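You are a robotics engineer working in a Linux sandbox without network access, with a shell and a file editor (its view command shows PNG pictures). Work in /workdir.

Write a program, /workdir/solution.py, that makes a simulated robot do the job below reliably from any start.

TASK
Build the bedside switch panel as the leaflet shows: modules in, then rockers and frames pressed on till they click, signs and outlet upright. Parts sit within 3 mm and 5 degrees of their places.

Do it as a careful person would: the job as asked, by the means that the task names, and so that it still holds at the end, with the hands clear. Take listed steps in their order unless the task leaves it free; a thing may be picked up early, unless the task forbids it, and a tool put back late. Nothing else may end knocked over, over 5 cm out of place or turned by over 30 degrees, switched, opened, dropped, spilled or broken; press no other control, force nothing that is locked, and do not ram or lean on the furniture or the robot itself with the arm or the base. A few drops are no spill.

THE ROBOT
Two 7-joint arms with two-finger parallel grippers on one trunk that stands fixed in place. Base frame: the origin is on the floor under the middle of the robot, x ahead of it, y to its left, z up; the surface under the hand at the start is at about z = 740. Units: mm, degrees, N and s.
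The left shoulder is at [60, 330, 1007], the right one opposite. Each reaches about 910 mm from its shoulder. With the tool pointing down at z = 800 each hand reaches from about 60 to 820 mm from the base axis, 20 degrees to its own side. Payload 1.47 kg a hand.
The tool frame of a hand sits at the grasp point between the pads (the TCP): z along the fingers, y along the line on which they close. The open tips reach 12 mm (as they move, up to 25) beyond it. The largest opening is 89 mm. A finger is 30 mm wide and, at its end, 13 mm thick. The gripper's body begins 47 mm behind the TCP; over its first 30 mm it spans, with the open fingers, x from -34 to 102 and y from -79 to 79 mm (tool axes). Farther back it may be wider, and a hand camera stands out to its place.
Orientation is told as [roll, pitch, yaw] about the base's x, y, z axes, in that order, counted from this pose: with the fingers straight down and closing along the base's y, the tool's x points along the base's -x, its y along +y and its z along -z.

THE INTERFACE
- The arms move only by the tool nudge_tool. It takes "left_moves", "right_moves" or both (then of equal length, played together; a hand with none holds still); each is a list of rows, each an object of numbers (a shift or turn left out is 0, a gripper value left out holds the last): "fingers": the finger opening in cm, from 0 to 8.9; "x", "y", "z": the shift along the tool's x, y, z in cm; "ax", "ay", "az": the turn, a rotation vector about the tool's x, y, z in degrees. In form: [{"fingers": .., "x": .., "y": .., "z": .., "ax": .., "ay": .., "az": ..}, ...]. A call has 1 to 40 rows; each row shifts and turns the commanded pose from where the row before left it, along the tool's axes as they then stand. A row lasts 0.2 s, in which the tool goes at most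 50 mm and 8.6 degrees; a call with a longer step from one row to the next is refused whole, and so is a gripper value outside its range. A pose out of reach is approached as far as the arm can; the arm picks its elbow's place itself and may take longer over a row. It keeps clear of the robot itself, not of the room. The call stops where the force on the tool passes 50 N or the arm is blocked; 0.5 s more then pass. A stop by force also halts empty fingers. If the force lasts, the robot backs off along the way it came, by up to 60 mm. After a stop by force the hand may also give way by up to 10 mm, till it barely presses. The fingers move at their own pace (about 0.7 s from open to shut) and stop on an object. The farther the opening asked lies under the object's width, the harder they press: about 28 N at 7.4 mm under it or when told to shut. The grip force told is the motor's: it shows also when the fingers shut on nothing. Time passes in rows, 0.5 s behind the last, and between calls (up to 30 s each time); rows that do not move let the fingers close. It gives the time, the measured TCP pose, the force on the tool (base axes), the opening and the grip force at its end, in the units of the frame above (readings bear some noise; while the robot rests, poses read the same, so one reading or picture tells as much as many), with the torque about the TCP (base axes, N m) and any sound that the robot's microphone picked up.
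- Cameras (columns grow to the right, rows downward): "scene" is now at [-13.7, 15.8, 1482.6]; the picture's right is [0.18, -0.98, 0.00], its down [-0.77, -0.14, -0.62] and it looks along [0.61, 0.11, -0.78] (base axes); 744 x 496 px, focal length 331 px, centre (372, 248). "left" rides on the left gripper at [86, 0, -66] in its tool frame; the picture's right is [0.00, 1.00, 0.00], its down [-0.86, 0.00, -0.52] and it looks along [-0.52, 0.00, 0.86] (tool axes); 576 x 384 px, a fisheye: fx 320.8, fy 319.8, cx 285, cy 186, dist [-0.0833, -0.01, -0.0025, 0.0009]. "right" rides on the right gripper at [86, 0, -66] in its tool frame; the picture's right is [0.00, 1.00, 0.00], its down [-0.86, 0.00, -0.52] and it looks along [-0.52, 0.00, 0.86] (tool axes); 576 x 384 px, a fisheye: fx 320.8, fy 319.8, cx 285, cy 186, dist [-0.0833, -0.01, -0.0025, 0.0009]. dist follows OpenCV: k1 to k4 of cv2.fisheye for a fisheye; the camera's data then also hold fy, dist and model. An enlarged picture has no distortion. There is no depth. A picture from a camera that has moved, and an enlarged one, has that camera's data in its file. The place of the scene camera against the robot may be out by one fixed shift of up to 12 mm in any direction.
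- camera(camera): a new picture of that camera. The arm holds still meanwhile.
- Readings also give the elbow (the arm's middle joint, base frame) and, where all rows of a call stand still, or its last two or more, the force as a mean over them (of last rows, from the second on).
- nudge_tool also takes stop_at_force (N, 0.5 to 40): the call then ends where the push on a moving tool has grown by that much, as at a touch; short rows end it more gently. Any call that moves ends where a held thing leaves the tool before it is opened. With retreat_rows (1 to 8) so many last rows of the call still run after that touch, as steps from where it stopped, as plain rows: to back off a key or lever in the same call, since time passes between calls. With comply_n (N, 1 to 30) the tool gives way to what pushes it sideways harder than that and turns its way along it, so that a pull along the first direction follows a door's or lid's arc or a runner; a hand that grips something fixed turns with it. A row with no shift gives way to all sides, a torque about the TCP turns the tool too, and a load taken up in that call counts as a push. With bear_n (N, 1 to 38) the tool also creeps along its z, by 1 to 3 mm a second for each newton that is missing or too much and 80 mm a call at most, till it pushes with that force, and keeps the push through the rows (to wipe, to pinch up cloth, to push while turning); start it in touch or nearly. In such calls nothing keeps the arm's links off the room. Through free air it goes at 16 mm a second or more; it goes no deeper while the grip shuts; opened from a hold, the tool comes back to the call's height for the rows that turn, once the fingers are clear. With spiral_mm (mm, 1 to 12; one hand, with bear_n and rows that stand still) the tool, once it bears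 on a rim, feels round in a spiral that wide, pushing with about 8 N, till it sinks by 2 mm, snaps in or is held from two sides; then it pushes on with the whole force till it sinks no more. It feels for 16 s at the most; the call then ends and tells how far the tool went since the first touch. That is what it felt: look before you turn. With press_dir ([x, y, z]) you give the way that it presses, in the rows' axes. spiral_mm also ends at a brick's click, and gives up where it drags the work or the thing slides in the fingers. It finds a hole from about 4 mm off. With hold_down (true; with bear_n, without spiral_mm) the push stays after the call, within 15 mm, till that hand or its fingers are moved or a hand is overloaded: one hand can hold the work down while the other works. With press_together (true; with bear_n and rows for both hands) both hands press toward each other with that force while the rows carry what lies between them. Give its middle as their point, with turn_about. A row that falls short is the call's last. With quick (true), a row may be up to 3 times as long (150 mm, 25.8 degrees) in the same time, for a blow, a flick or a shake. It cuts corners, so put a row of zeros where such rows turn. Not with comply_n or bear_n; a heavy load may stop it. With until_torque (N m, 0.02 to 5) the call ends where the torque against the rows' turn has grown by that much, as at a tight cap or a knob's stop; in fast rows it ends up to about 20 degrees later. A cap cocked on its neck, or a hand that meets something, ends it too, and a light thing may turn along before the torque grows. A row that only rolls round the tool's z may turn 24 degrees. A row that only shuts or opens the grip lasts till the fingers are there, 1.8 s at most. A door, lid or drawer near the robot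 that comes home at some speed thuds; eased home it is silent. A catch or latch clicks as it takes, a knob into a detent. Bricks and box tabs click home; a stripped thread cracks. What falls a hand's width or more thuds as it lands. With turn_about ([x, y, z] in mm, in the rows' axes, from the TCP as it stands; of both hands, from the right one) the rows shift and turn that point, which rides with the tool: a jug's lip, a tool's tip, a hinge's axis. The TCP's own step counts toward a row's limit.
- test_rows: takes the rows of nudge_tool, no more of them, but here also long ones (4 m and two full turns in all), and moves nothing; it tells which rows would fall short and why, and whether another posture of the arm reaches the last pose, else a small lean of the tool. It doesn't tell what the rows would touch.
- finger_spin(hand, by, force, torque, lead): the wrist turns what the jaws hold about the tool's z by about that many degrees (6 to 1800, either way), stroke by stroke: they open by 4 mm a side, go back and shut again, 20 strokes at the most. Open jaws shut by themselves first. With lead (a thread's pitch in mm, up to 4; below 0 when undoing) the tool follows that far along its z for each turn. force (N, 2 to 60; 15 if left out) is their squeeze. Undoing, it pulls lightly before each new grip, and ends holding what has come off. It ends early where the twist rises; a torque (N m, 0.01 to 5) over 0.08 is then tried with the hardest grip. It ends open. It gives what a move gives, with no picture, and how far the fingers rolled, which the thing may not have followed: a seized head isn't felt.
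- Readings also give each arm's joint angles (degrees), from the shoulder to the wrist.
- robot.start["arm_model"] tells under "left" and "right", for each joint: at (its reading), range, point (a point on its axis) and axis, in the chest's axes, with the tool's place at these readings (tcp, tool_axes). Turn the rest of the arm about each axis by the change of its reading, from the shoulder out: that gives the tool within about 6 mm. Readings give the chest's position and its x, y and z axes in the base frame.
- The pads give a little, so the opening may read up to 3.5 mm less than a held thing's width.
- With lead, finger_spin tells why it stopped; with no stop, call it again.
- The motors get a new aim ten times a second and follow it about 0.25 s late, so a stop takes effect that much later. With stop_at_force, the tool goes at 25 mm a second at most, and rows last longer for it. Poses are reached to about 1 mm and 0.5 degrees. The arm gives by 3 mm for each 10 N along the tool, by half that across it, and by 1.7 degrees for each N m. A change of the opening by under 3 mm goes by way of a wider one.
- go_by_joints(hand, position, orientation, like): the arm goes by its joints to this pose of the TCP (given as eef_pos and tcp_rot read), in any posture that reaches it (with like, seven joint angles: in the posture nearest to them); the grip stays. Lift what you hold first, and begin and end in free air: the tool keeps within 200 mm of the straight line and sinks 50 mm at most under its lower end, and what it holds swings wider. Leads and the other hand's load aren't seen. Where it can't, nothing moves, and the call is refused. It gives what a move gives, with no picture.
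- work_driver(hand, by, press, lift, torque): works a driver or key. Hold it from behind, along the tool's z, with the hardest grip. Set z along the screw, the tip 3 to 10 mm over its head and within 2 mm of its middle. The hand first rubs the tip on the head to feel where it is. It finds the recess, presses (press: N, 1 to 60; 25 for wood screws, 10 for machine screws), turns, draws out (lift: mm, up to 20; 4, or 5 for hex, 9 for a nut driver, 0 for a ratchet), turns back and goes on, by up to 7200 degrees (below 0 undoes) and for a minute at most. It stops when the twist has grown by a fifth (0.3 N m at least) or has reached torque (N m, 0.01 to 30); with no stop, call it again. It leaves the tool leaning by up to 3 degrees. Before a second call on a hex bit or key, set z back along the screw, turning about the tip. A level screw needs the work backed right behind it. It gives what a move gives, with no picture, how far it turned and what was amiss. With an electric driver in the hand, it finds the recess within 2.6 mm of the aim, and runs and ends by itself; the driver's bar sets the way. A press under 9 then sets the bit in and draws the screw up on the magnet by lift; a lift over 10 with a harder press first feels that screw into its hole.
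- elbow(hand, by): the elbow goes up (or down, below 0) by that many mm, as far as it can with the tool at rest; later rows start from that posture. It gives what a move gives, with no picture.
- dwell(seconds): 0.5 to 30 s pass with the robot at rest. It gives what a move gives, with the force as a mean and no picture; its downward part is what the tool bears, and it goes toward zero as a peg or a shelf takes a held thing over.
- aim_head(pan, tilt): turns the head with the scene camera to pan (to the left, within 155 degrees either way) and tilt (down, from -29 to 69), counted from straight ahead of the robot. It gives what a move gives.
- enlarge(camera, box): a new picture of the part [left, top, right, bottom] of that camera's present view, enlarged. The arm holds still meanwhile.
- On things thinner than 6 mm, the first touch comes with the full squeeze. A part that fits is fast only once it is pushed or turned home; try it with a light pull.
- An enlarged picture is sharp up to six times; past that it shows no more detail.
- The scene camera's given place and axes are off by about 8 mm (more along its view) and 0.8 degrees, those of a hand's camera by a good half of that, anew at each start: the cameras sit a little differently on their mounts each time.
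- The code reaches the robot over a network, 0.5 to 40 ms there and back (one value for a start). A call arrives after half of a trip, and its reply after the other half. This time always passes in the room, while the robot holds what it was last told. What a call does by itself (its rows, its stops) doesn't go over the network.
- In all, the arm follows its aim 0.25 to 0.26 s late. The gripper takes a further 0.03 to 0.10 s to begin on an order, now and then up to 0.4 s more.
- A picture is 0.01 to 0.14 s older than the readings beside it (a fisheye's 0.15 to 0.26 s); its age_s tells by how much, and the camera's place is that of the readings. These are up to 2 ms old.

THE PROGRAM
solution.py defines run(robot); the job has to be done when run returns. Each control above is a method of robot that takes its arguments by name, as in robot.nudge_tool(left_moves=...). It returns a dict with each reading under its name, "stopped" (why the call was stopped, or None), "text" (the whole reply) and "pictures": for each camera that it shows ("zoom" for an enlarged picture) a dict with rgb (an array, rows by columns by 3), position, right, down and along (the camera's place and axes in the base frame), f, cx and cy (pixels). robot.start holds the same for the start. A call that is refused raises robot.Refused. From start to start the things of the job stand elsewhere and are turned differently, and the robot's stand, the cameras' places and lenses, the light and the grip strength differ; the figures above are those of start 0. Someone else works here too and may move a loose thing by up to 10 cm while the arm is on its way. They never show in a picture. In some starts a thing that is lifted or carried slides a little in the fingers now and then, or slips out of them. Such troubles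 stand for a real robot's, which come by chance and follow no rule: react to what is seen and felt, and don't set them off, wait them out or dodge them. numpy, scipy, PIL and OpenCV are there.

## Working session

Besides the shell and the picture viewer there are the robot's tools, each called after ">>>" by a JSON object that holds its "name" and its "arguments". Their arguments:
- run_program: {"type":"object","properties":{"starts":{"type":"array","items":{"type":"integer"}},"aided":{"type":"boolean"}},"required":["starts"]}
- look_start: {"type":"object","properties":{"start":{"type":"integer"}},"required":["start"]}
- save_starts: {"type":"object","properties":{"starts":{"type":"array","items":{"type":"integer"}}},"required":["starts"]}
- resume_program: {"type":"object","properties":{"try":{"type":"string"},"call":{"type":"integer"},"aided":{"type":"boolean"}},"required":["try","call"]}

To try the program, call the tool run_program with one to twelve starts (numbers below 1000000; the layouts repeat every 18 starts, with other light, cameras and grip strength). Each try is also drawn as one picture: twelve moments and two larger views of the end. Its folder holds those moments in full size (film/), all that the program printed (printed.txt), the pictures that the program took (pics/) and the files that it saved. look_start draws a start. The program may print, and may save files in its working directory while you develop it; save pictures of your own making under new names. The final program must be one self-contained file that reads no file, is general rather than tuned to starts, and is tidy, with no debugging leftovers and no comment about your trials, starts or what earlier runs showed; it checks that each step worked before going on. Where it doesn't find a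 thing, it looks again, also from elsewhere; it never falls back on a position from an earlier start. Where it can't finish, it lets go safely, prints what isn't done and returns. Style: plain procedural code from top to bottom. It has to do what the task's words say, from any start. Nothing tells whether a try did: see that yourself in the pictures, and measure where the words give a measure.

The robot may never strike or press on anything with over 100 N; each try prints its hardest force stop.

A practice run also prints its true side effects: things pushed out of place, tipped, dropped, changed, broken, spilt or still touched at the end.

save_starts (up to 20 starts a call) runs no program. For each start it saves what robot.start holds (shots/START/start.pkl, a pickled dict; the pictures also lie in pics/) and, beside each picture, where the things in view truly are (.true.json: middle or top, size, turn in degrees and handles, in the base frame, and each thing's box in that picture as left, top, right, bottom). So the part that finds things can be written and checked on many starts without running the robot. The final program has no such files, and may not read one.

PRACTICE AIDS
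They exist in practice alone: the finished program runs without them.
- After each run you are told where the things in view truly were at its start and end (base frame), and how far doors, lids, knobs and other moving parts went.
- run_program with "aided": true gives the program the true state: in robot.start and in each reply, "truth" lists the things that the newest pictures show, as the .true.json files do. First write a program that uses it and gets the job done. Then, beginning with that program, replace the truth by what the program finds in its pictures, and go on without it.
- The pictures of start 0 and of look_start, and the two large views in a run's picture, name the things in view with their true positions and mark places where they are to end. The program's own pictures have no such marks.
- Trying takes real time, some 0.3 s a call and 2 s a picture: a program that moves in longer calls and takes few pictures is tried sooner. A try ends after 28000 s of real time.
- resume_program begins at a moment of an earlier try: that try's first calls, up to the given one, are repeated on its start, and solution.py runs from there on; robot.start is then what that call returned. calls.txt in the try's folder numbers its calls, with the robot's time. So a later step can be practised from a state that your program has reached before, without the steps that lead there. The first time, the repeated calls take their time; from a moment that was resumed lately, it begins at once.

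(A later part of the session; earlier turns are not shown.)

```bash
cd /workdir; cat src/06_look.py
```

```text
# ---------------------------------------------------------------- looking

HAND_CAMERA = pose((86, 0, -66), np.array([[0, -0.856, -0.517], [1, 0, 0], [0, -0.517, 0.856]]))
GRIPPER_BODY, SHOULDER_BODY = block(60, 110, -60, -47), block(120, 250, -50, 110)
WORKPLACE = np.array([[170, -480, 740], [170, 560, 740], [880, -560, 740], [880, 660, 740], [1000, 0, 1030]])
MAT_SHADE = 0.45


def hand_view(job, hand, spot, span=280):
    """An enlarged view from a hand, so many of its camera's pixels wide, as near about a spot as can be."""
    call(job, "dwell", seconds=0.5)
    camera = job.robot.start["pictures"][hand]
    ray = moved(inverse(tool(job, hand) @ HAND_CAMERA), spot)
    angle = math.radians(angle_between(ray, Z))
    radius = camera["f"] * angle * (1 + camera["dist"][0] * angle ** 2)
    middle = ray[:2] / (length(ray[:2]) + 1e-9) * radius + [camera["cx"], camera["cy"]]
    corner = np.clip(middle - span / 2, 0, np.array(camera["rgb"].shape[1::-1]) - span).astype(int)
    view = view_of(call(job, "enlarge", camera=hand, box=np.r_[corner, corner + span].tolist())["pictures"]["zoom"])
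    view.eye, view.white = job.bias[hand] @ view.eye @ job.mount[hand], job.white[hand]
    opening = opening_of(job, hand) + 3
    view.screens = [(tool(job, hand), np.array([*finger_blocks(opening, opening), GRIPPER_BODY]))]
    return view


def head_view(job):
    """A sharp view of the table with the arms at rest, put together from enlarged tiles."""
    whole = view_of(call(job, "camera", camera="scene")["pictures"]["scene"])
    size = np.array(whole.image.shape[1::-1])
    scope = project(whole, WORKPLACE)
    low, high, tile = np.maximum(scope.min(0), 0), np.minimum(scope.max(0), size), size * whole.f / 1300
    lefts, tops = (np.linspace(low[k], high[k] - tile[k], math.ceil((high[k] - low[k]) / tile[k])) for k in (0, 1))
    boxes = [[int(left), int(top), int(left + tile[0]), int(top + tile[1])] for top in tops for left in lefts]
    tiles = [view_of(call(job, "enlarge", camera="scene", box=box)["pictures"]["zoom"]) for box in boxes]
    view = stitched(whole, tiles)
    view.eye, view.white = view.eye @ job.mount["scene"], job.white["scene"]
    view.screens = [(pose(place, turn(Z * bearing(rest_pose(hand)[:3, 3] - place))), np.array([SHOULDER_BODY]))
                    for hand, place in SHOULDERS.items()]
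    return view


def rail_colour(view, panel):
    """The colour of the panel's rails, which are a neutral grey."""
    points = np.array([(x + step, y, 0) for x in BAYS for step in range(-30, 31, 10) for y in (-32, 32)])
    points = points[in_sight(view, PANEL, panel, points)]
    return np.nanmedian(sample(view.image, project(view, moved(panel, points))[None])[0], 0)


def sight_panel(view, guess):
    """The panel's pose in a hand's view, from a guess that may be some centimetres off; and how well it agrees."""
    maps = evidence(from_above(view, guess[:3, 3], (170, 280)))
    fits = []
    for rise in (0, 7, -7, 14, -14, 21, -21, 28, -28):
        at = sweep(maps, PANEL, [guess @ pose(Z * rise, turn(Z * yaw)) for yaw in np.arange(-6, 6.1, 1.5)], 42)[0][1]
        for radii in ((6, 4, 3, 2), (1.5, 1, 0.7)):
            at = fit(PANEL, at, [view], radii, (6, 6, 10, 1, 1, 3))
        fits.append((at, agreement(view, PANEL, at, 1.0)))
        if fits[-1][1] > 0.9:
            break
    return max(fits, key=lambda one: one[1])


def calibrate(job, hand):
    """Finds from four views of the panel how a hand's camera sits. Gives the panel's pose as that arm reads it."""
    marks = corners(block(120, 90, 0, 0, -60 * SIDES[hand]))[::2]
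    guess, sightings, whites = job.panel, [], []
    for roll, tilt in ((90, 0), (0, 35), (0, -12), (-90, 0)):
        spot = moved(guess, marks.mean(0))
        camera = tool_pose(hand, spot, roll) @ pose(axes=turn(Y * tilt)) @ pose((0, 0, -110))
        swing(job, hand, camera)
        view = hand_view(job, hand, spot, 320)
        at, share = sight_panel(view, guess)
        if share > 0.7:
            guess = levelled(at, at[2, 3])
            sightings.append((view.eye, moved(inverse(view.eye) @ at, marks)))
            whites.append(rail_colour(view, at))
    if len(sightings) < 3:
        return None

    def misses(values):
        mount, panel = pose(values[:3], turn(values[3:6])), guess @ pose(values[6:9], turn(Z * values[9]))
        apart = [moved(eye @ mount, seen) - moved(panel, marks) for eye, seen in sightings]
        return np.r_[np.ravel(apart) / 1.4, values[:3] / (15, 15, 25), values[3:6] / 0.6]

    values = least_squares(misses, np.zeros(10)).x
    job.mount[hand] = job.mount[hand] @ pose(values[:3], turn(values[3:6]))
    job.white[hand] = np.median(whites, 0)
    return guess @ pose(values[6:9], turn(Z * values[9]))


def panel_from_afar(view):
    """The panel's pose in a view of the head, or None."""
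    at, score = rough_panel(view)
    for radii in ((8, 6, 4, 3), (2, 1.5, 1)):
        at = fit(PANEL, at, [view], radii, (10, 10, 12, 1, 1, 4))
    return at if score > 500 else None


def find_mat(view, panel):
    guess = panel @ pose((0, 82, MAT_TOP - PANEL_TOP))
    maps = evidence(from_above(view, guess[:3, 3], (300, 530), 0.8))
    at = sweep(maps, MAT, [guess @ pose(axes=turn(Z * yaw)) for yaw in np.arange(-12, 12.1, 0.5)], 110)[0][1]
    return fit(MAT, at, [view], (4, 3, 2, 1.5), (4, 4, 0.01, 0.01, 0.01, 1))


def assembly(job):
    """The panel with what is in it, as a thing to look for; the parts have some play and count for less."""
    pieces = [(PANEL, np.zeros(3), 1)] + [(SHAPES[seat.kind], seat.at[:3, 3], 0.3) for seat in job.done]
    return Record(points=np.concatenate([one.points + place for one, place, _ in pieces]),
                  ways=np.concatenate([one.ways for one, _, _ in pieces]),
                  shares=np.concatenate([one.shares * weight for one, _, weight in pieces]),
                  blocks=np.concatenate([one.blocks + place for one, place, _ in pieces]))


def sight_seat(job, view, seat):
    """A seat's pose by a hand's view of the panel around it, or None if the panel is not there."""
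    thing, anchor = assembly(job), pose(seat.at[:3, 3] * X)
    best, most = None, 0.45
    for shift in ((0, 0), (4, 0), (-4, 0), (0, 4), (0, -4)):
        at = fit(thing, job.panel @ pose((*shift, 0)), [view], (4, 3, 2, 1.2, 0.8, 0.5), (4, 4, 2, 0.3, 0.3, 1), anchor)
        share = agreement(view, thing, at, 0.7)
        if share > most:
            best, most = at, share
        if most > 0.7:
            break
    job.note = most  # DEBUG
    if best is None:
        return None
    sight = moved(best, anchor[:3, 3]) - view.eye[:3, 3]
    place = shifted(best, sight * np.clip(PANEL_TOP - view.eye[2, 3] - sight[2], -1.5, 1.5) / sight[2]) @ seat.at
    place = levelled(place, place[2, 3])
    job.panel = levelled(place @ inverse(seat.at), PANEL_TOP)
    return place


def sight_held(view, thing, guess):
    """The pose of a part between the fingers, where it may have slid or lie the other way round; or None.

    One view tells depth poorly, so the part is taken to hang as low as guessed unless much speaks against it."""
    middle = pose(thing.middle)
    maps = evidence(from_above(view, moved(guess, thing.middle), 85), True)
    best, most = None, 0.2
    for spin, sunk in itertools.product((0, 180) if thing.family in ("rocker", "outlet") else (0,), (0, 3, 8)):
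        level = guess @ middle @ pose(Z * -sunk, turn(Z * spin))
        poses = [level @ pose(axes=turn(Y * tip) @ turn(Z * skew)) @ inverse(middle)
                 for tip in range(-30, 31, 10) for skew in (-5, 0, 5)]
        for start in [level @ inverse(middle)] + [at for _, at in sweep(maps, thing, poses, 14)[:2]]:
            at = fit(thing, start, [view], (3, 2, 1.2, 0.8, 0.5), (3, 1.5, 2 if sunk else 0.15, 1, 3, 2), middle)
            along, across, _ = np.abs(moved(inverse(guess) @ at, thing.middle))
            toll = angle_between(at[:3, 2], guess[:3, 2]) / 200 + 0.18 * ramp(along, 1, 4) + 0.12 * (sunk > 0)
            quality = worth(maps, thing, at)[1] - toll
            if quality > most + 0.02 and across < 3 and agreement(view, thing, at, 0.7) > 0.6:
                best, most = at, quality
    view.note = most  # DEBUG
    return best


def loose_things(job, but=None):
    return [(part.at, SHAPES[part.kind].hull) for part in job.loose if part is not but]


def known_things(job, but=None):
    return [(job.panel, [PANEL_BODY])] + seated(job) + loose_things(job, but)


def due_kinds(job):
    return [seat.kind for step in LEAFLET_STEPS for seat in step if not is_done(job, seat)]


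def missing_kinds(job):
    kinds, surplus = due_kinds(job), []
    for part in job.loose:
        if part.kind in kinds:
            kinds.remove(part.kind)
        else:
            surplus.append(part.kind)
    for kind in surplus:
        strike_off(kinds, kind)
    return kinds


def is_done(job, seat):
    return among(seat, job.done)


def look_alikes(job, part):
    """The kinds, of those still to be put in, for which a part may have been taken from afar or from behind."""
    family = SHAPES[part.kind].family
    return [kind for kind in SHAPES if kind in due_kinds(job) and kind != part.kind and SHAPES[kind].family == family]


def middle_of(part):
    return moved(part.at, SHAPES[part.kind].middle)


def face_up(part):
    return part.at[2, 2] > 0.7


def beyond_doubt(found):
    return found.quality > 0.35 and found.agreement > 0.82


def edge_on(found):
    """Whether a rocker was seen from its side, where any two parallel lines may pass for it."""
    sight = (found.eye - found.at)[:3, 3]
    return SHAPES[found.kind].family == "rocker" and abs(angle_between(found.at[:3, 2], sight) - 90) < 20


def measure_neighbours(job, view, part):
    """Makes sure of the parts around one, as far as a close view shows them."""
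    for other in job.loose:
        pixel = project(view, middle_of(other))
        shown = length(middle_of(other) - middle_of(part)) < 100 and 50 < pixel.min() and pixel.max() < 500
        if shown and other is not part and not other.sure:
            found = locate(job, [other.kind], singled_out(job, view, other), middle_of(other), 10, [other.at])[0]
            if beyond_doubt(found):
                other.at, other.sure = found.at, True


def singled_out(job, view, part):
    """A view with all that is known screened off, but for one part."""
    return changed(view, screens=view.screens + known_things(job, part))


def before_panel(job, view, part):
    """Likewise, but with the panel, where it shows in this view, as a backdrop."""
    view, thing = changed(view, screens=view.screens + loose_things(job, part)), assembly(job)
    panel = fit(thing, job.panel, [view], (3, 2, 1.2, 0.8), (2, 2, 2, 0.2, 0.2, 0.5))
    return changed(view, backdrops=[(panel, thing)])


def inspect(job, view, part):
    """The best fits for a part from close by: as and where it was seen, else in any attitude, else farther around."""
    def sought(kinds, middle, reach, any_attitude):
        high = middle[2] > PANEL_TOP - 10 and inside(job.panel, PANEL_BODY, middle, reach)
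        prepared = (before_panel if high else singled_out)(job, view, part)
        return locate(job, kinds, prepared, middle, reach, [part.at], any_attitude)

    spot, twins, fits = middle_of(part), look_alikes(job, part), []
    measure_neighbours(job, view, part)
    for any_attitude in () if part.fallen else (False, True):
        near = sought([part.kind] + (twins if any_attitude or face_up(part) else []), spot, 14, any_attitude)
        if beyond_doubt(near[0]):
            return near
        fits += near
    for level in (MAT_TOP, PANEL_TOP) if inside(job.panel, PANEL_BODY, spot, 80) else (MAT_TOP,):
        fits += sought([part.kind], np.r_[spot[:2], level + SHAPES[part.kind].middle[2]], 80, True)
    return ranked(fits, 10)


def triangulate(job, part, views, leads):
    """The best fit for a part to several views of the panel: each lead is slid along its line of sight to suit all."""
    views = [before_panel(job, view, part) for view in views]
    backdrops = views[0].backdrops
    views = [changed(view, eye=backdrops[0][0] @ inverse(view.backdrops[0][0]) @ view.eye, backdrops=backdrops)
             for view in views]
    sights = [evidence(from_above(view, np.r_[part.at[:2, 3], PANEL_TOP], 175), True) for view in views]
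    fits = []
    for lead in leads:
        thing = SHAPES[lead.kind]
        poses = np.array([lowered(lead.eye, thing, lead.at, level) for level in np.arange(TABLE_TOP, 810, 2)])
        start = poses[sum(support(maps, thing, poses) for maps in sights).argmax()]
        at = fit(thing, start, views, (4, 3, 2, 1.2, 0.8), (8, 8, 8, 10, 10, 10), pose(thing.middle))
        fits.append(judged(job, views, sights, lead.kind, at, lowest(thing, at) - 3))
    job.note = fits  # DEBUG
    return ranked(fits, 1)[0]


def loose_part(found):
    return Record(kind=found.kind, at=found.at, sure=False, fallen=False, failures=[])


def take_stock(job, view, fallen):
    """Adds the missing parts that a wide view shows to those that are known. Gives spots worth a closer look."""
    points = moved(job.mat, np.array(list(itertools.product(range(-370, 371, 20), range(-140, 141, 20), [0]))))
    shade = np.nanmedian(np.r_[sample(view.image, project(view, points)[None])[0, :, 1], view.white[1] - MAT_SHADE])
    view.white = view.white + shade + MAT_SHADE - view.white[1]
    view.screens += known_things(job)
    parts, doubts = survey(job, view, missing_kinds(job), fallen)
    job.loose += [loose_part(found) for found in parts]
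    families = {SHAPES[kind].family for kind in missing_kinds(job)}
    return [middle_of(found) for found in sorted(doubts, key=lambda found: -found.quality)
            if found.quality > 0.15 and SHAPES[found.kind].family in families]
```

```bash
cd /workdir; cat src/07_plan.py src/09_job.py
```

```text
# ---------------------------------------------------------------- planning grips

PALM = np.array([block(72, 162, -77, -44), block(38, 40, -86, -44, 86), block(120, 112, -200, -85, -8),
                 block(130, 130, -310, -200)])
TABLE_BODY = block(4000, 4000, 0, TABLE_TOP)
TILTS = (-28, -14, 0, 14, 28, 42, 55)


def gaps(poses, blocks, things):
    """For each pose of the blocks, how far they keep from the things; below 0 they overlap."""
    result = np.full(len(poses), np.inf)
    middles, halves = blocks.mean(1), np.ptp(blocks, axis=1) / 2
    for at, others in things:
        others = np.asarray(others)
        relative = inverse(at) @ poses
        own = relative[:, :3, :3].transpose(0, 2, 1)
        crossed = np.cross(np.eye(3)[:, None], own[:, None]).reshape(-1, 9, 3) + 1e-7
        normals = np.concatenate([np.broadcast_to(np.eye(3), own.shape), own, crossed / length(crossed)[..., None]], 1)
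        normals = normals.transpose(0, 2, 1)
        apart = ((middles @ own + relative[:, None, :3, 3]) @ normals)[:, :, None] - (others.mean(1) @ normals)[:, None]
        spans = (halves @ np.abs(own @ normals))[:, :, None] + (np.ptp(others, axis=1) / 2 @ np.abs(normals))[:, None]
        result = np.minimum(result, (np.abs(apart) - spans).max(3).min((1, 2)))
    return result


def seated(job):
    return [(job.panel @ seat.at, SHAPES[seat.kind].hull) for seat in job.done]


def surroundings(job, part):
    """What a hand has to keep off while it handles a part, and spots on the mat with the room around them."""
    leaflet, mat = LEAFLET_BODY + [[-3, 0, 0], [3, 3, 3]], MAT_BODY + [[-2, -2, 0], [2, 2, 0]]
    scene = Record(things=loose_things(job, part) + job.blocked + [(job.leaflet, [leaflet])],
                   panel=[(job.panel, [PANEL_BODY])] + seated(job),
                   floors=[(np.eye(4), [TABLE_BODY]), (job.mat, [mat])], stands={})
    grid = moved(job.mat, np.array(list(itertools.product(range(-348, 349, 12), range(-120, 121, 12), [2]))))
    room = gaps(np.array([pose(spot) for spot in grid]), block(0, 0, 0, 0)[None], scene.things + scene.panel)
    chosen = []
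    for k in np.argsort(length(grid - job.panel[:3, 3]) / 1000 - np.minimum(room, 60)):
        if room[k] > 18 and (length(grid[chosen] - grid[k]) > 35).all():
            chosen.append(k)
    scene.spots, scene.room = grid[chosen], room[chosen]
    return scene


def clearance(scene, poses, width, opening, on_panel=False):
    """For each pose of a hand that closes on a width: how far it keeps from the things, and from the floors."""
    fingers = finger_blocks(width, opening)
    things = scene.things + ([] if on_panel else scene.panel)
    floors = scene.floors + (scene.panel if on_panel else [])
    middle, spread = poses[:, :3, 3].mean(0), np.ptp(poses[:, :2, 3], axis=0).max()

    def near(reach):
        return [(at, blocks) for at, blocks in things
                if length(at[:2, 3] - middle[:2]) < reach + spread + np.abs(blocks).max()]

    return (np.minimum(gaps(poses, fingers, near(110)), gaps(poses, PALM, near(230) + floors)),
            gaps(poses, fingers, floors))


def reach_left(hand, poses):
    """For each tool pose, how much farther the arm could stretch; below 0 it or its wrist cannot get there."""
    fingers, outward = poses[:, :3, 2], (poses[:, :3, 3] - SHOULDERS[hand]) * [1, 1, 0]
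    distance = length(outward)
    outward = outward / distance[:, None]
    lean_out, lean_aside = (fingers * outward).sum(1), np.cross(outward, fingers)[:, 2]
    back = fingers * lean_out[:, None] - outward
    wrist = poses[:, :3, 3] - 247 * fingers + 76 * back / length(back)[:, None] - SHOULDERS[hand]
    stretch = np.maximum(length(wrist), length(wrist + Z * 85))
    rolled = (poses[:, :3, 0] * outward).sum(1) < -0.85 * length(poses[:, :2, 0])
    awkward = rolled | (np.abs(lean_aside) > np.where(lean_out > 0.4, 0.35, 0.55)) | (lean_out < -0.55)
    return np.where(awkward, -1, np.minimum(643 - stretch, distance - 170 - 300 * np.maximum(lean_out, 0)))


def in_vain(job, hand, poses):
    """Which tool poses are like one that the arm has failed to reach."""
    failed = np.reshape(job.out_of_reach[hand], (-1, 1, 4, 4))
    return ((length((poses - failed)[..., :2, 3]) < 25) & ((poses * failed)[..., :3, :3].sum((2, 3)) > 2.8)).any(0)


def ease(job, hand, poses):
    """How comfortable tool poses are for an arm; minus infinity for those that it cannot take."""
    left = reach_left(hand, poses)
    return np.where((left > 0) & ~in_vain(job, hand, poses), ramp(left, 0, 60) + 0.5 * (hand == job.hand), -np.inf)


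def twist(job, hand, poses):
    """A toll on turning a hand far from how it stands."""
    return 0.4 * (1 - poses[:, :3, 0] @ job.aim[hand][:3, 0])


def on_panel(job, part):
    return bool(inside(job.panel, PANEL_BODY, middle_of(part)))


def straight_plans(job, scene, part, seat, margin):
    """Ways to take a part by its ends, square, and carry it straight to its seat; the best first."""
    thing = SHAPES[part.kind]
    if angle_between(part.at[:3, 2], Z) > 20:
        return []
    handle = thing.handles[0][0]
    width = np.ptp(handle[:, 1])
    choices = np.array(list(itertools.product((0,) if seat.offset else (0, -3, 3), (1.4, 2.9), (0, 180))))
    grips = np.array([pose((seat.offset + shift, 0, handle[0, 2] + rise + fingertip(width)), turn(Z * roll) @ TOOL_DOWN)
                      for shift, rise, roll in choices])
    ends = job.panel @ seat.at @ grips
    found = []
    for spin, play in itertools.product((0, 180) if thing.family in ("module", "frame") else (0,), (12, 7)):
        at, opening = part.at @ pose(axes=turn(Z * spin)), min(width + play, WIDEST)
        beside, below = clearance(scene, at @ grips, width, opening, on_panel(job, part))
        merits = 2 * ramp(beside, 0, 5) + play / 10 - np.abs(choices[:, 0]) / 4 - choices[:, 1]
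        for hand in SIDES:
            rolls = np.array([[posture(hand, one)[1] for one in poses] for poses in (at @ grips, ends)])
            totals = merits + ease(job, hand, at @ grips) + ease(job, hand, ends) - twist(job, hand, at @ grips)
            totals -= np.abs(rolls[0] - rolls[1]) / 200 + ramp(np.abs(rolls).max(0), 115, 150)
            totals = np.where((beside > margin) & (below > 0.4), totals, -np.inf)
            best = totals.argmax()
            found.append(Record(merit=totals[best], hand=hand, grip=at @ grips[best], held=inverse(grips[best]),
                                width=width, opening=opening, slim=False, end=ends[best], rest=None))
    return best_first(job, found)


def over_grip(plan):
    """Where a hand waits to look at the part that it is about to take: drawn back, and with its camera not low."""
    tilt = math.degrees(math.asin(plan.grip[2, 0]))
    tips = plan.grip @ pose(Z * 20, turn(Y * -min(tilt, 0)))
    return shifted(tips @ pose(Z * -105), Z * 85 * (1 - math.cos(math.radians(max(tilt, 0)))))


def best_first(job, plans):
    """Those of the plans that a hand can wait over and carry out, the best first."""
    def feasible(plan):
        hover = over_grip(plan)[None]
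        return reach_left(plan.hand, hover)[0] > -25 and not in_vain(job, plan.hand, hover)[0]

    return sorted((plan for plan in plans if np.isfinite(plan.merit) and feasible(plan)), key=lambda plan: -plan.merit)


def upper_side(at):
    """The axis of a part, with its sign, that points up the most."""
    axis = np.abs(at[2, :3]).argmax()
    return np.eye(3)[axis] * np.sign(at[2, axis])


def holds(job, scene, part, margin):
    """Sets of like ways to take hold of a part: for each handle, side and tilt, the tool poses and their merits."""
    thing = SHAPES[part.kind]
    its_floor = [(pose(Z * (lowest(thing, part.at) - TABLE_TOP)), [TABLE_BODY])]
    sideways = (-4, 0, 4) if thing.family == "frame" else range(-14, 15, 2)
    shifts = np.array([(x, 0, z) for x in sideways for z in (-12, -8, -5, -3, -1.2, 3)])
    for (handle, axis), side, skew in itertools.product(thing.handles, (1, -1), (0,) if margin > 2 else (0, -12, 12)):
        across, size = side * part.at[:3, axis], np.ptp(handle, axis=0)
        if abs(across[2]) > 0.68:
            continue
        ahead = np.cross(across, -Z) / length(across[:2])
        axes = np.array([ahead, across, np.cross(ahead, across)]).T
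        upright = pose(moved(part.at, handle.mean(0)), axes @ turn(X * skew))
        counts = np.where(np.arange(3) == axis, 1, np.ceil(size)).astype(int)
        face = moved(part.at, handle[0] + (np.indices(counts).reshape(3, -1).T + 0.5) / counts * size)
        face -= across * size[axis] / 2 * np.sign(across @ upright[:3, 2])
        bottom = moved(inverse(upright), face)[:, 2].max() + 0.5
        width, opening = size[axis], min(size[axis] + 10, WIDEST)
        for tilt in TILTS:
            poses = np.tile(upright @ pose(axes=turn(Y * tilt)), (len(shifts), 1, 1))
            tips = moved(upright, shifts + Z * (bottom - 15 * abs(math.sin(math.radians(tilt)))))
            poses[:, :3, 3] = tips - poses[0, :3, 2] * fingertip(width)
            local = (face - tips[:, None]) @ poses[0, :3, :3]
            areas = ((np.abs(local[..., 0]) < 15) & (np.abs(local[..., 2] + 17) < 17)).mean(1) * size.prod() / width
            use = (areas > 30) & (np.maximum(*(reach_left(hand, poses) for hand in SIDES)) > 0)
            if not use.any():
                continue
            poses, areas = poses[use], areas[use]
            beside, below = clearance(scene, poses, width, opening, on_panel(job, part))
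            below = np.minimum(below, gaps(poses, finger_blocks(width, width), its_floor))
            merits = 3 * np.sqrt(ramp(areas, 20, 140)) + 2 * ramp(beside, 0, 6) + ramp(below, 0, 5)
            merits -= np.abs(shifts[use, 0]) / 30 + steepness(tilt) + abs(across[2]) + abs(skew) / 12
            merits -= opening - width < 6
            use = (beside > margin) & (below > 0.8)
            if use.any():
                yield Record(poses=poses[use], merits=merits[use], slim=areas[use] < 60, width=width, opening=opening)


def steepness(tilt):
    return max(tilt, -2 * tilt) ** 2 / 3000


def set_downs(thing, held, up):
    """Tilts of the tool at which a held part, when let go, settles with a side up; each with a toll."""
    toward = held[:3, :3] @ up
    if abs(toward[1]) > 0.3:
        return []
    exact = math.degrees(math.atan2(toward[0], -toward[2]))
    size = np.ptp(thing.corners, axis=0)
    tipping = math.degrees(math.atan2(np.abs(np.cross(held[1, :3], up)) @ size - 2.6, np.abs(up) @ size))
    tilts = [(exact + share * tipping, 2 * abs(share)) for share in (0, -0.3, 0.3, -0.55, 0.55)]
    return [(tilt, toll + steepness(tilt)) for tilt, toll in tilts if TILTS[0] - 2 < tilt < TILTS[-1] + 2]


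def hang(thing, helds, width, tilt):
    """For each hold, with the tool at a tilt: how far the part hangs under the TCP, and under the fingers."""
    tilted = pose(axes=TOOL_DOWN @ turn(Y * tilt))
    rows = (tilted @ helds)[..., 2, :]
    bottom = (rows[..., :3] @ thing.corners.T).min(-1) + rows[..., 3]
    return -bottom, moved(tilted, corners(finger_blocks(width, width)))[:, 2].min() - bottom


def regrips(job, scene, part, margin, shift):
    """Ways to take a part and set it down more nearly face up or, if a shift will do, just elsewhere; best first."""
    thing, now = SHAPES[part.kind], upper_side(part.at)
    ups = [up for up in np.concatenate([np.eye(3), -np.eye(3)]) if up @ Z > now @ Z or shift and up @ now > 0]
    found = []
    for hold in holds(job, scene, part, margin) if ups else ():
        helds = np.linalg.inv(hold.poses) @ part.at
        for up, hand in itertools.product(ups, SIDES):
            for tilt, toll in set_downs(thing, helds[0], up):
                free = hang(thing, helds, hold.width, tilt)[1]
                merits = hold.merits + ramp(free, -2, 4) + ease(job, hand, hold.poses) - twist(job, hand, hold.poses)
                merits = np.where(free > -2, merits - 12 * bool(part.failures) * hold.slim, -np.inf)
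                best = merits.argmax()
                found.append(Record(merit=merits[best] - toll + 10 * (up @ Z), hand=hand, grip=hold.poses[best],
                                    held=helds[best], width=hold.width, opening=hold.opening,
                                    slim=hold.slim[best], tilt=tilt, up=up))
    return best_first(job, found)


def put_downs(job, scene, part, seat, plan):
    """The plan of a regrip, completed in turn by each place on the mat where it can end; the best first."""
    thing, hand, goal = SHAPES[part.kind], plan.hand, (job.panel @ seat.at)[:3, 3]
    rolls = np.arange(-135, 136, 15)
    if hand not in scene.stands:
        scene.stands[hand] = np.array([[tool_pose(hand, spot, roll) for roll in rolls] for spot in scene.spots])
    ends = scene.stands[hand] @ pose(axes=turn(Y * plan.tilt))
    ends[..., :3, 3] -= ends[..., :3, :3] @ moved(plan.held, thing.middle)
    under_tcp, under_fingers = hang(thing, plan.held, plan.width, plan.tilt)
    ends[..., 2, 3] = MAT_TOP + under_tcp - min(under_fingers, 0)
    outward = {one: (scene.spots - SHOULDERS[one])[:, :2] for one in SIDES}
    merits = 2 * ramp(scene.room, 20, 60) - (length(scene.spots - part.at[:3, 3]) + length(scene.spots - goal)) / 400
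    merits = merits[:, None] + ease(job, hand, ends.reshape(-1, 4, 4)).reshape(-1, len(rolls)) - np.abs(rolls) / 200
    if plan.up @ Z > 0:
        takers = [length(outward[one]) for one in SIDES if length((goal - SHOULDERS[one])[:2]) < 710]
        merits += 10 * ramp(np.min(takers or [length(outward[hand])], 0), 715, 670)[:, None]
    else:
        leaning = scene.stands[hand][:, len(rolls) // 2] @ pose(Z * -14, turn(Y * TILTS[-1])) @ pose(Z * -24)
        merits += 3 * (gaps(leaning, PALM, scene.things + scene.panel) > 3)[:, None]
        merits += 2 * ramp(length(outward[hand]), 640, 560)[:, None]
        hinges = (ends @ plan.held)[..., :2, 0 if plan.up @ Y else 1]
        merits -= 5 * np.abs((hinges * outward[hand][:, None]).sum(2)) / length(outward[hand])[:, None]
    order = [k for k in np.argsort(-merits.ravel())[:120] if np.isfinite(merits.flat[k])]
    if order:
        ends, merits = ends.reshape(-1, 4, 4)[order], merits.ravel()[order]
        room = np.minimum(clearance(scene, ends, plan.width, plan.opening)[0],
                          gaps(ends @ plan.held, thing.hull, scene.things + scene.panel) - 3)
        for k in np.argsort(-merits - 2 * ramp(room, 4, 14)):
            if room[k] > 4:
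                yield changed(plan, end=ends[k], rest=come_to_rest(thing, ends[k] @ plan.held, plan.up))


def come_to_rest(thing, at, up):
    """The pose in which a part ends that is let go on one edge and falls flat, with a side up."""
    points = moved(at, thing.corners)
    edge = points[points[:, 2].argmin()]
    rest = pose(edge, turn(turn_between(at[:3, :3] @ up, Z))) @ pose(-edge) @ at
    return shifted(rest, Z * (MAT_TOP - lowest(thing, rest)))


def detours(job, scene, part, seat, margin, shift):
    """Ways to take a part to a spot on the mat from where it can go on to its seat; the best first."""
    dead_ends = []
    for regrip in regrips(job, scene, part, margin, shift)[:40 if shift else 6]:
        fresh = (plan for plan in put_downs(job, scene, part, seat, regrip)
                 if not any(alike(plan.rest, other, 30, 40) for other in dead_ends))
        for plan in itertools.islice(fresh, 3):
            later = changed(part, at=plan.rest, failures=[])
            if straight_plans(job, scene, later, seat, 2.5) or any(detours(job, scene, later, seat, 2.5, False)):
                yield plan
                break
            dead_ends.append(plan.rest)
        if len(dead_ends) > (20 if shift else 3):
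            return


def choose_plan(job, part, seat, only_aside=False):
    """The best next step for a part, with as much room around the fingers as can be had; None if there is none."""
    scene = surroundings(job, part)
    for margin in (2.5, 0.5, -1.5):
        straight = [] if only_aside else straight_plans(job, scene, part, seat, margin)
        for plan in itertools.chain(straight, detours(job, scene, part, seat, margin, True)):
            if sum(alike(plan.grip, grip, 8, 12) for grip in part.failures) < 2:
                return plan
    return None


# ---------------------------------------------------------------- the job

def get_bearings(job):
    """Finds the panel, calibrates the cameras on it, and finds the mat, the leaflet and the parts."""
    call(job, "aim_head", pan=5, tilt=55)
    view = head_view(job)
    seen = panel_from_afar(view)
    if seen is None:
        return False
    job.panel = levelled(seen, PANEL_TOP)
    for hand in SIDES:
        own = calibrate(job, hand)
        swing(job, hand, rest_pose(hand))
        if own is None or hand != "left" and not alike(own, job.panel, 14, 1.5):
            return False
        job.panel = levelled(own, PANEL_TOP) if hand == "left" else job.panel
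        change = job.panel @ inverse(own)
        job.bias[hand], job.aim[hand] = change @ job.bias[hand], change @ job.aim[hand]
    eye = job.panel @ inverse(seen) @ view.eye
    job.mount["scene"], view.eye = job.mount["scene"] @ inverse(view.eye) @ eye, eye
    view.white = job.white["scene"] = rail_colour(view, job.panel)
    job.mat = find_mat(view, job.panel)
    job.leaflet = find_leaflet(view, job.mat)
    search(job, lambda: not missing_kinds(job), view, False)
    return True


def overview(job):
    """A view from the head with the arms at rest; it also tells where the panel is if that has been lost."""
    rest(job)
    view = head_view(job)
    seen = panel_from_afar(view)
    if seen is not None and (job.panel_lost or not alike(seen, job.panel, 12, 3)):
        job.panel, job.panel_lost = levelled(seen, PANEL_TOP), False
    return view


def search(job, content, view, fallen=True):
    """Takes stock from a view of the head and then, till content, from the hands over place after place."""
    leads = take_stock(job, view, fallen)[:3]
    tour = [(-330, -80), (-380, 170), (-130, 170), (-80, -80), (80, -80), (330, -80), (380, 170), (130, 170)]
    seen = []
    for spot in leads + list(moved(job.mat, np.c_[tour, np.zeros(len(tour))])):
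        if not content() and all(length(spot - other) > 70 for other in seen):
            seen.append(spot)
            hand, target = overlook(job, spot, 230)
            take_over(job, hand)
            if travel(job, hand, target):
                take_stock(job, hand_view(job, hand, spot, 384), True)


def candidate(job, seat):
    """The part to fetch for a seat: parts and seats of a kind are paired from left to right."""
    def leftward(at):
        return moved(inverse(job.panel), at[:3, 3])[0]

    parts = sorted((part for part in job.loose if part.kind == seat.kind), key=lambda part: leftward(part.at))
    if not parts:
        kinds = [part.kind for part in job.loose]
        spare = [part for part in job.loose if kinds.count(part.kind) > due_kinds(job).count(part.kind)]
        doubtful = [part for part in spare if not (part.sure and face_up(part))]
        return next((part for part in doubtful if seat.kind in look_alikes(job, part)), None)
    before = sum(one.kind == seat.kind and one.at[0, 3] < seat.at[0, 3] and not is_done(job, one)
                 for step in LEAFLET_STEPS for one in step)
    return parts[min(before, len(parts) - 1)]


def find_part(job, seat):
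    """Gives a part for a seat. If none is known, it is looked for on the table and then on the panel."""
    if candidate(job, seat) is None:
        search(job, lambda: candidate(job, seat), overview(job))
    for bay in sorted(BAYS, key=lambda x: abs(x - seat.at[0, 3])):
        if candidate(job, seat) is None:
            job.loose.append(Record(kind=seat.kind, at=job.panel @ pose(X * bay), sure=False, fallen=True, failures=[]))
            examine(job, job.loose[-1])
    return candidate(job, seat)


def approach(job, part, seat, only_aside=False):
    """Takes a hand over a part, measures it, and gives the plan for it; None if it is gone or cannot be taken."""
    kind = part.kind
    plan = None if part.fallen else choose_plan(job, part, seat, only_aside)
    for look in range(4):
        if not examine(job, part, plan) or part.kind != kind:
            return None
        plan = choose_plan(job, part, seat, only_aside)
        if plan is None or plan.hand == job.hand and alike(over_grip(plan), tool(job, job.hand), 45, 35):
            return plan
        if plan.hand == job.hand and look > 0 and travel(job, plan.hand, over_grip(plan)):
            return plan
    return None


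def make_room(job, part):
    """Moves the nearest neighbour of a part that cannot be taken."""
    for other in sorted(job.loose, key=lambda one: length((one.at - part.at)[:3, 3]))[1:3]:
        seat = next(seat for step in LEAFLET_STEPS for seat in step if seat.kind == other.kind)
        job.blocked.append((pose(part.at[:3, 3]), [block(130, 130, -30, -10)]))
        plan = approach(job, other, seat, True)
        if plan:
            plan.held = take(job, other, plan)
            if plan.held is not None:
                put_down(job, other, seat, plan)
                if other.fallen:
                    examine(job, other)
                return


def fill(job, seat):
    """Fetches a part for a seat and puts it in, by way of the mat where it has to be gripped anew."""
    part = None
    for _ in range(10):
        if job.panel_lost:
            overview(job)
        if not among(part, job.loose) or part.kind != seat.kind:
            part = find_part(job, seat)
        if (part is None or length((part.at - job.panel @ seat.at)[:2, 3]) < 45) and found_seated(job, seat):
            return mark_done(job, part, seat)
        if part is None:
            return
        kind, plan = part.kind, approach(job, part, seat)
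        if kind != seat.kind and face_up(part):
            continue
        if plan:
            plan.held = take(job, part, plan)
            if plan.held is not None:
                deliver = put_in if plan.rest is None else put_down
                deliver(job, part, seat, plan)
        elif among(part, job.loose) and part.kind == kind:
            make_room(job, part)
            part.failures = []
        if is_done(job, seat):
            return


def is_next(job, seat, step):
    """Whether a seat is empty, and no empty one beside it has to be filled first."""
    first = [one for one in step if seat.offset and not one.offset and abs(one.at[0, 3] - seat.at[0, 3]) < 35]
    return not is_done(job, seat) and all(is_done(job, one) for one in first)


def run(robot):
    cameras = (*SIDES, "scene")
    job = Record(robot=robot, readings=dict(robot.start), snaps=0, pops=0, hand=None, aim={},
                 loose=[], done=[], blocked=[], phantoms=[], unseen=[], panel_lost=False,
                 bias={hand: np.eye(4) for hand in SIDES}, out_of_reach={hand: [] for hand in SIDES},
                 mount={name: np.eye(4) for name in cameras}, white={name: np.zeros(3) for name in cameras})
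    for hand in SIDES:
        job.aim[hand] = tool(job, hand)
        if not go_by_joints(job, hand, rest_pose(hand)):
            swing(job, hand, rest_pose(hand))
    if not any(get_bearings(job) for _ in range(3)):
        print("Not done: the panel was not found, so nothing was put in.")
        return
    for step in LEAFLET_STEPS:
        for seat in step + step:
            if is_next(job, seat, step):
                fill(job, seat)
        if not all(is_done(job, seat) for seat in step):
            break
    rest(job)
    undone = due_kinds(job) + ["a rocker or frame that came loose"] * (not all_fast(job, job.done))
    print("Not done: " + ", ".join(undone) + "." if undone else "The panel is built.")
```

```bash
cd /workdir; cat src/08_handle.py
```

```text
# ---------------------------------------------------------------- handling

CARRY_HEIGHT = 816.0
NOTHING = np.zeros((0, 3))


def overhang(at, load=NOTHING):
    """How far the fingers, or the corners of what they hold, hang under the TCP."""
    return -(np.concatenate([corners(finger_blocks(50, 50)), load]) @ at[2, :3]).min()


def raised(at, height):
    return shifted(at, Z * max(height - at[2, 3], 0))


def route(job, hand, start, target, height):
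    """Poses by which a tool crosses from over one pose to over another, clear of the leaflet.

    If it is much tilted at an end it crosses higher, since the arm then changes its posture and dips."""
    steep = max(start[2, 2], target[2, 2]) > -0.85
    first, last = (raised(at, height + 60 * steep) for at in (start, target))
    leaflet, back = [(job.leaflet, [LEAFLET_BODY])], -100 * job.mat[:3, 1]
    wanted = min(gaps(np.array([first, last]), PALM, leaflet).min() - 2, 25)
    for stops in ([], [shifted(first, back)], [shifted(last, back)], [shifted(first, back), shifted(last, back)]):
        way = [first, *stops, last]
        if gaps(np.concatenate([path(hand, *leg, 30) for leg in zip(way, way[1:])]), PALM, leaflet).min() > wanted:
            break
    return way


def holding(job, hand, width):
    return abs(opening_of(job, hand) - width) < 3.6


def travel(job, hand, target, load=NOTHING):
    """Takes a tool, open or with a load, to a pose or as near over it as is safe. Tells whether it got there.

    If it meets something on the way, it tries just once more, and higher."""
    width, knocks = opening_of(job, hand) if len(load) else WIDEST, 0
    for _ in range(3):
        height = CARRY_HEIGHT + max(overhang(job.aim[hand], load), overhang(target, load))
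        first, *way = route(job, hand, job.aim[hand], target, height + 60 * knocks)
        if not alike(first, job.aim[hand], 3, 1):
            glide(job, hand, first, step=25)
        if not len(load) and opening_of(job, hand) < WIDEST - 3:
            set_fingers(job, hand, WIDEST)
        free = all(holding(job, hand, width) and swing(job, hand, stop) for stop in way)
        end = raised(target, height)
        if free and end[2, 3] < way[-1][2, 3] - 1 and alike(tool(job, hand), way[-1], 30, 10):
            free = not glide(job, hand, end, step=25)["stopped"]
        if not holding(job, hand, width):
            return False
        if alike(tool(job, hand), end, 5, 3):
            return True
        knocks += not free
        if knocks == 2:
            break
    job.out_of_reach[hand].append(target)
    return False


def lower(job, hand, target, step=5.0, force=6.0):
    """Goes down to a pose, or till the tool meets something. Gives the height that is left."""
    glide(job, hand, target, step=step, stop_at_force=force)
    return tool(job, hand)[2, 3] - target[2, 3]


def rise(job, hand, height, step=15.0):
    """Straight up. After a push the aim of the arm lies deeper than the tool, so it may take a second go."""
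    goal = tool(job, hand)[2, 3] + height
    for _ in range(3):
        job.aim[hand] = tool(job, hand)
        if goal - job.aim[hand][2, 3] > 4:
            glide(job, hand, shifted(job.aim[hand], Z * (goal - job.aim[hand][2, 3])), step=step)


def rest(job):
    if job.hand:
        travel(job, job.hand, rest_pose(job.hand))
        job.hand = None


def take_over(job, hand):
    if job.hand != hand:
        rest(job)
        job.hand = hand


def overlook(job, spot, distance, roll=0, tilt=20):
    """A hand and a pose for it from which its camera looks down on a spot; at a tilt of 0 it does so at a slant."""
    def merit(hand, at, toll):
        room = gaps(at[None], PALM, [(job.leaflet, [LEAFLET_BODY])])[0]
        return (max(ease(job, hand, at[None])[0], -9) - 9 * (room < 15) - toll
                - length(spot - SHOULDERS[hand]) / 1000 - abs(posture(hand, at)[1] - roll) / 60)

    choices = [(hand, tool_pose(hand, spot, roll + spin) @ pose(axes=turn(Y * (tilt + tip))) @ pose(Z * -distance),
                abs(tip) / 50) for hand in SIDES for tip in (0, -15, 15) for spin in (0, -60, 60)]
    return max(choices, key=lambda one: merit(*one))[:2]


def forget(job, part):
    job.loose = [one for one in job.loose if one is not part]


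def examine(job, part, plan=None):
    """Measures a part from where a plan starts and, in doubt, from other sides. Forgets it if it is not there.

    On the panel a part may rest at any height, so there it always takes two views; so does a rocker seen edge on."""
    start, hint, views, leads = changed(part), None, [], []
    for roll, tilt in ((0, 20), (70, 0), (-70, 0)):
        spot = middle_of(part)
        hand, hover = (plan.hand, over_grip(plan)) if plan and not roll else overlook(job, spot, 130, roll, tilt)
        take_over(job, hand)
        travel(job, hand, hover)
        views.append(hand_view(job, hand, spot, 340 if part.fallen else 280))
        fits = inspect(job, views[-1], part)
        found = fits[0]
        sure = beyond_doubt(found) and not on_panel(job, found)
        sure = sure and (not edge_on(found) or alike(found.at, part.at, 8, 20))
        leads += fits + [changed(start, eye=views[0].eye)] * (not roll)
        if roll and not sure and inside(job.panel, PANEL_BODY, np.array([spot, middle_of(found)]), 30).any():
            found = triangulate(job, part, views, leads)
            sure = found.quality > 0.18 and found.agreement > 0.75
        likely = found.quality > 0.3 and found.quality + found.agreement > 1.05
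        if sure or likely and hint and alike(found.at, hint.at, 3, 8):
            part.kind, part.at, part.sure, part.fallen = found.kind, found.at, True, False
            return True
        if likely:
            hint, part.at = found, found.at
        elif roll and not hint and found.agreement < 0.6:
            break
    job.phantoms += [] if part.sure else [(part.kind, start.at)]
    forget(job, part)
    return False


def take(job, part, plan):
    """Grips a part as planned. Gives its pose in the tool's frame, or None with the hand clear again."""
    hand, grip = plan.hand, plan.grip
    clear = max(PANEL_TOP + 14 - grip[2, 3] + overhang(grip), 18)
    glide(job, hand, shifted(grip, Z * (clear + 8)), opening=plan.opening)
    settle(job, hand, shifted(grip, Z * clear), 1.2)
    if plan.opening - plan.width < 6 and lower(job, hand, shifted(grip, Z * 17)) < 3:
        settle(job, hand, shifted(grip, Z * 15), 0.5)
    if plan.slim:
        lower(job, hand, shifted(grip, Z * 3))
        lower(job, hand, shifted(grip, Z * -3), 1.0, 4.0)
        glide(job, hand, shifted(job.aim[hand], Z * 1.5))
    else:
        lower(job, hand, grip)
    if tool(job, hand)[2, 3] - grip[2, 3] < 3.5:
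        set_fingers(job, hand, plan.width - SQUEEZE)
        if holding(job, hand, plan.width):
            held = inverse(tool(job, hand)) @ grip @ plan.held
            held[1, 3] = plan.held[1, 3]
            return held
        set_fingers(job, hand, plan.opening)
    rise(job, hand, 40)
    part.failures.append(grip)
    return None


def mark_dropped(job, part, plan):
    """Notes that a part has left the fingers and has to be looked for under them."""
    at = tool(job, plan.hand) @ plan.held
    part.at, part.fallen = shifted(at, Z * (ground(job, at[:3, 3]) - lowest(SHAPES[part.kind], at))), True
    print("Slipped out of the fingers:", part.kind)


def put_down(job, part, seat, plan):
    """Sets a held part down on the mat, where planned or, if something is in the way, elsewhere."""
    thing, hand = SHAPES[part.kind], plan.hand
    for attempt in range(4):
        arrived = travel(job, hand, plan.end, moved(plan.held, thing.corners))
        left = lower(job, hand, shifted(plan.end, Z * 6)) + 6 if arrived else math.inf
        if left < 8:
            lower(job, hand, shifted(plan.end, Z * -6), 2.0, 4.0)
        if not holding(job, hand, plan.width):
            return mark_dropped(job, part, plan)
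        if left < 8 or attempt == 3:
            break
        job.blocked.append((plan.rest, thing.hull))
        plan = next(put_downs(job, surroundings(job, part), part, seat, plan), plan)
    set_fingers(job, hand, plan.opening + 4 * (plan.opening < 80))
    part.at, part.failures = plan.rest, []
    rise(job, hand, 35)


def line_up(job, hand, part, seat, plan):
    """Brings a held part just over its seat by sight. Gives the seat's pose, or None if the part cannot go in so."""
    thing = SHAPES[part.kind]
    for look in range(4):
        guess = tool(job, hand) @ plan.held
        view = hand_view(job, hand, moved(guess, thing.middle), 340 if thing.family == "frame" else 280)
        at = sight_held(view, thing, guess)
        if at is None and not among(seat, job.unseen):
            job.unseen.append(seat)
            return None
        at = guess if at is None else at
        plan.held = inverse(tool(job, hand)) @ at
        view.screens.append((at, thing.hull))
        place = sight_seat(job, view, seat)
        if place is None:
            job.panel_lost = True
            return None
        fingers = corners(finger_blocks(plan.width, plan.width)[::2])
        tips = moved(inverse(plan.held), fingers[fingers[:, 2] > 0])
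        crowded = seat.offset and tips[:, 0].mean() * np.sign(seat.offset) < abs(seat.offset) - 4
        if at[:3, 0] @ place[:3, 0] < 0 or crowded or tips[:, 2].min() + seat.at[2, 3] < -1.5:
            return None
        miss = inverse(place) @ at
        job.miss = miss  # DEBUG
        aligned = length(miss[:2, 3]) < 0.3 + 0.2 * look and length(turn_vector(miss)) < 1.5
        if aligned and miss[2, 3] < seat.guided + 3.2:
            break
        target = place @ pose(Z * (seat.guided + 2)) @ inverse(plan.held)
        aside = shifted(target, place[:3, 0] * np.sign(seat.offset) * 2.5 * (thing.family == "rocker"))
        if miss[2, 3] > seat.guided + 10:
            glide(job, hand, shifted(aside, Z * 20))
            if lower(job, hand, shifted(aside, Z * 4)) > 3:
                return None
        if miss[2, 3] > seat.guided + 3 and not alike(aside, target, 1, 1):
            settle(job, hand, aside, 1.0)
        settle(job, hand, target, 0.35)
        if not holding(job, hand, plan.width):
            return None
    return place


def press_home(job, hand, part, seat, plan, place):
    """Lowers a lined-up part into its seat, feeling for it if need be. Tells whether it got home.

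    A frame that is down around the rockers is not worked about, since that pops them off."""
    home, snaps = place @ inverse(plan.held), job.snaps

    def gap():
        return (tool(job, hand) - home)[2, 3]

    def is_home():
        if seat.clicks and job.snaps > snaps:
            return gap() < 5
        return gap() < {"rocker": -math.inf, "frame": 1.5}.get(SHAPES[part.kind].family, 3.5)

    def sink():
        lower(job, hand, shifted(job.aim[hand], Z * (-gap() - 2.5)), 1.5 if seat.clicks else 2.5)

    sink()
    for force, options in ((6, {}), (8, {"spiral_mm": 2.5}), (14, {})):
        before = gap()
        if not is_home() and holding(job, hand, plan.width):
            bear(job, hand, force, **options)
            if not is_home() and 2 < gap() < before - 2.5:
                sink()
    drag = (tool(job, hand) - home)[:3, 3] * (X + Y)
    if is_home() and length(drag) > 2.5:
        job.panel = shifted(job.panel, drag)
    return is_home()


def press_on(job, seat):
    """Presses on a part that lies at its place: with both fingers on a frame, with one edge of them on a rocker."""
    opening, tilt, edge = (58, 0, 0) if seat.kind == "frame" else (0, 10, 14)
    top = job.panel @ seat.at @ pose(2 * SHAPES[seat.kind].middle)
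    tips = pose(axes=TOOL_DOWN @ turn(Y * tilt)) @ pose((edge, 0, -fingertip(opening)))
    choices = [(hand, top @ pose(axes=turn(Z * roll)) @ tips) for hand in SIDES for roll in (0, 180)]
    hand, touch = max(choices, key=lambda one: (ease(job, one[0], one[1][None]) - twist(job, one[0], one[1][None]))[0])
    take_over(job, hand)
    if travel(job, hand, touch):
        snaps = job.snaps
        set_fingers(job, hand, opening)
        settle(job, hand, shifted(touch, Z * 12), 0.8)
        lower(job, hand, shifted(touch, Z * -3), 1.5, 4.0)
        if job.snaps == snaps:
            bear(job, hand, 10)
        rise(job, hand, 25)


def all_fast(job, seats):
    """Whether, by the sounds heard, as many catches hold as these seats have."""
    return job.snaps - job.pops >= sum(seat.clicks for seat in seats)


def make_fast(job, last, snapped):
    """Presses on rockers and frames, from the one put on last outward, till all are fast. Tells whether they are.

    If that one has snapped in, what is loose is most likely a rocker."""
    def remoteness(seat):
        return abs(seat.at[0, 3] - last.at[0, 3]) + 40 * (snapped and seat.kind == "frame")

    seats = [seat for seat in [last] + job.done if seat.clicks]
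    for seat in sorted(seats, key=remoteness):
        if not all_fast(job, seats):
            press_on(job, seat)
    return all_fast(job, seats)


def sits_well(job, seat):
    """Whether the view from the working hand shows a module at its place in the panel."""
    thing = SHAPES[seat.kind]
    view = hand_view(job, job.hand, moved(job.panel @ seat.at, thing.middle + Z * 10))
    fingers, view.screens = view.screens, view.screens + [(job.panel @ seat.at, thing.hull)]
    place = sight_seat(job, view, seat)
    if place is None:
        return False
    view.screens = fingers + [(place @ inverse(seat.at), assembly(job).blocks)]
    at = fit(thing, place, [view], (2, 1.2, 0.8, 0.5), (1, 1, 2, 1, 1, 1), pose(Z * 30))
    job.miss, job.note = inverse(place) @ at, agreement(view, thing, at, 0.7)  # DEBUG
    return alike(at @ pose(Z * 30), place @ pose(Z * 30), 2.2, 4) and agreement(view, thing, at, 0.7) > 0.75


def found_seated(job, seat):
    """Whether a part that left the fingers sits in its seat after all: it snapped in, or two views of three show it."""
    if seat.clicks:
        return all_fast(job, job.done + [seat])
    verdicts = []
    for roll in (0, 70, -70):
        if len(verdicts) < 2 or verdicts[0] != verdicts[1]:
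            hand, hover = overlook(job, (job.panel @ seat.at)[:3, 3] + Z * 30, 90, roll)
            take_over(job, hand)
            travel(job, hand, hover)
            verdicts.append(sits_well(job, seat))
    return verdicts[-1]


def mark_done(job, part, seat):
    forget(job, part)
    job.done.append(seat)


def put_in(job, part, seat, plan):
    """Takes a held part to its seat and puts it in; if that fails, the part is set down on the mat."""
    thing, hand = SHAPES[part.kind], plan.hand
    if travel(job, hand, job.panel @ seat.at @ inverse(plan.held), moved(plan.held, thing.corners)):
        for _ in range(3):
            place = line_up(job, hand, part, seat, plan) if holding(job, hand, plan.width) else None
            if place is None:
                break
            over, snaps = job.aim[hand], job.snaps
            if press_home(job, hand, part, seat, plan, place):
                part.at, part.fallen, snapped = job.panel @ seat.at, True, job.snaps > snaps
                set_fingers(job, hand, plan.width + 12)
                rise(job, hand, 14, 7)
                rise(job, hand, 32)
                if (make_fast(job, seat, snapped) or snapped) if seat.clicks else sits_well(job, seat):
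                    mark_done(job, part, seat)
                return
            rise(job, hand, max(over[2, 3] + 3 - tool(job, hand)[2, 3], 6), 4)
    if not holding(job, hand, plan.width):
        return mark_dropped(job, part, plan)
    part.failures.append(plan.grip)
    plan.up, plan.tilt = Z, min(set_downs(thing, plan.held, Z) or [(0, 0)], key=lambda one: one[1])[0]
    back = changed(plan, end=plan.grip, rest=part.at)
    put_down(job, part, seat, next(put_downs(job, surroundings(job, part), part, seat, plan), back))
```

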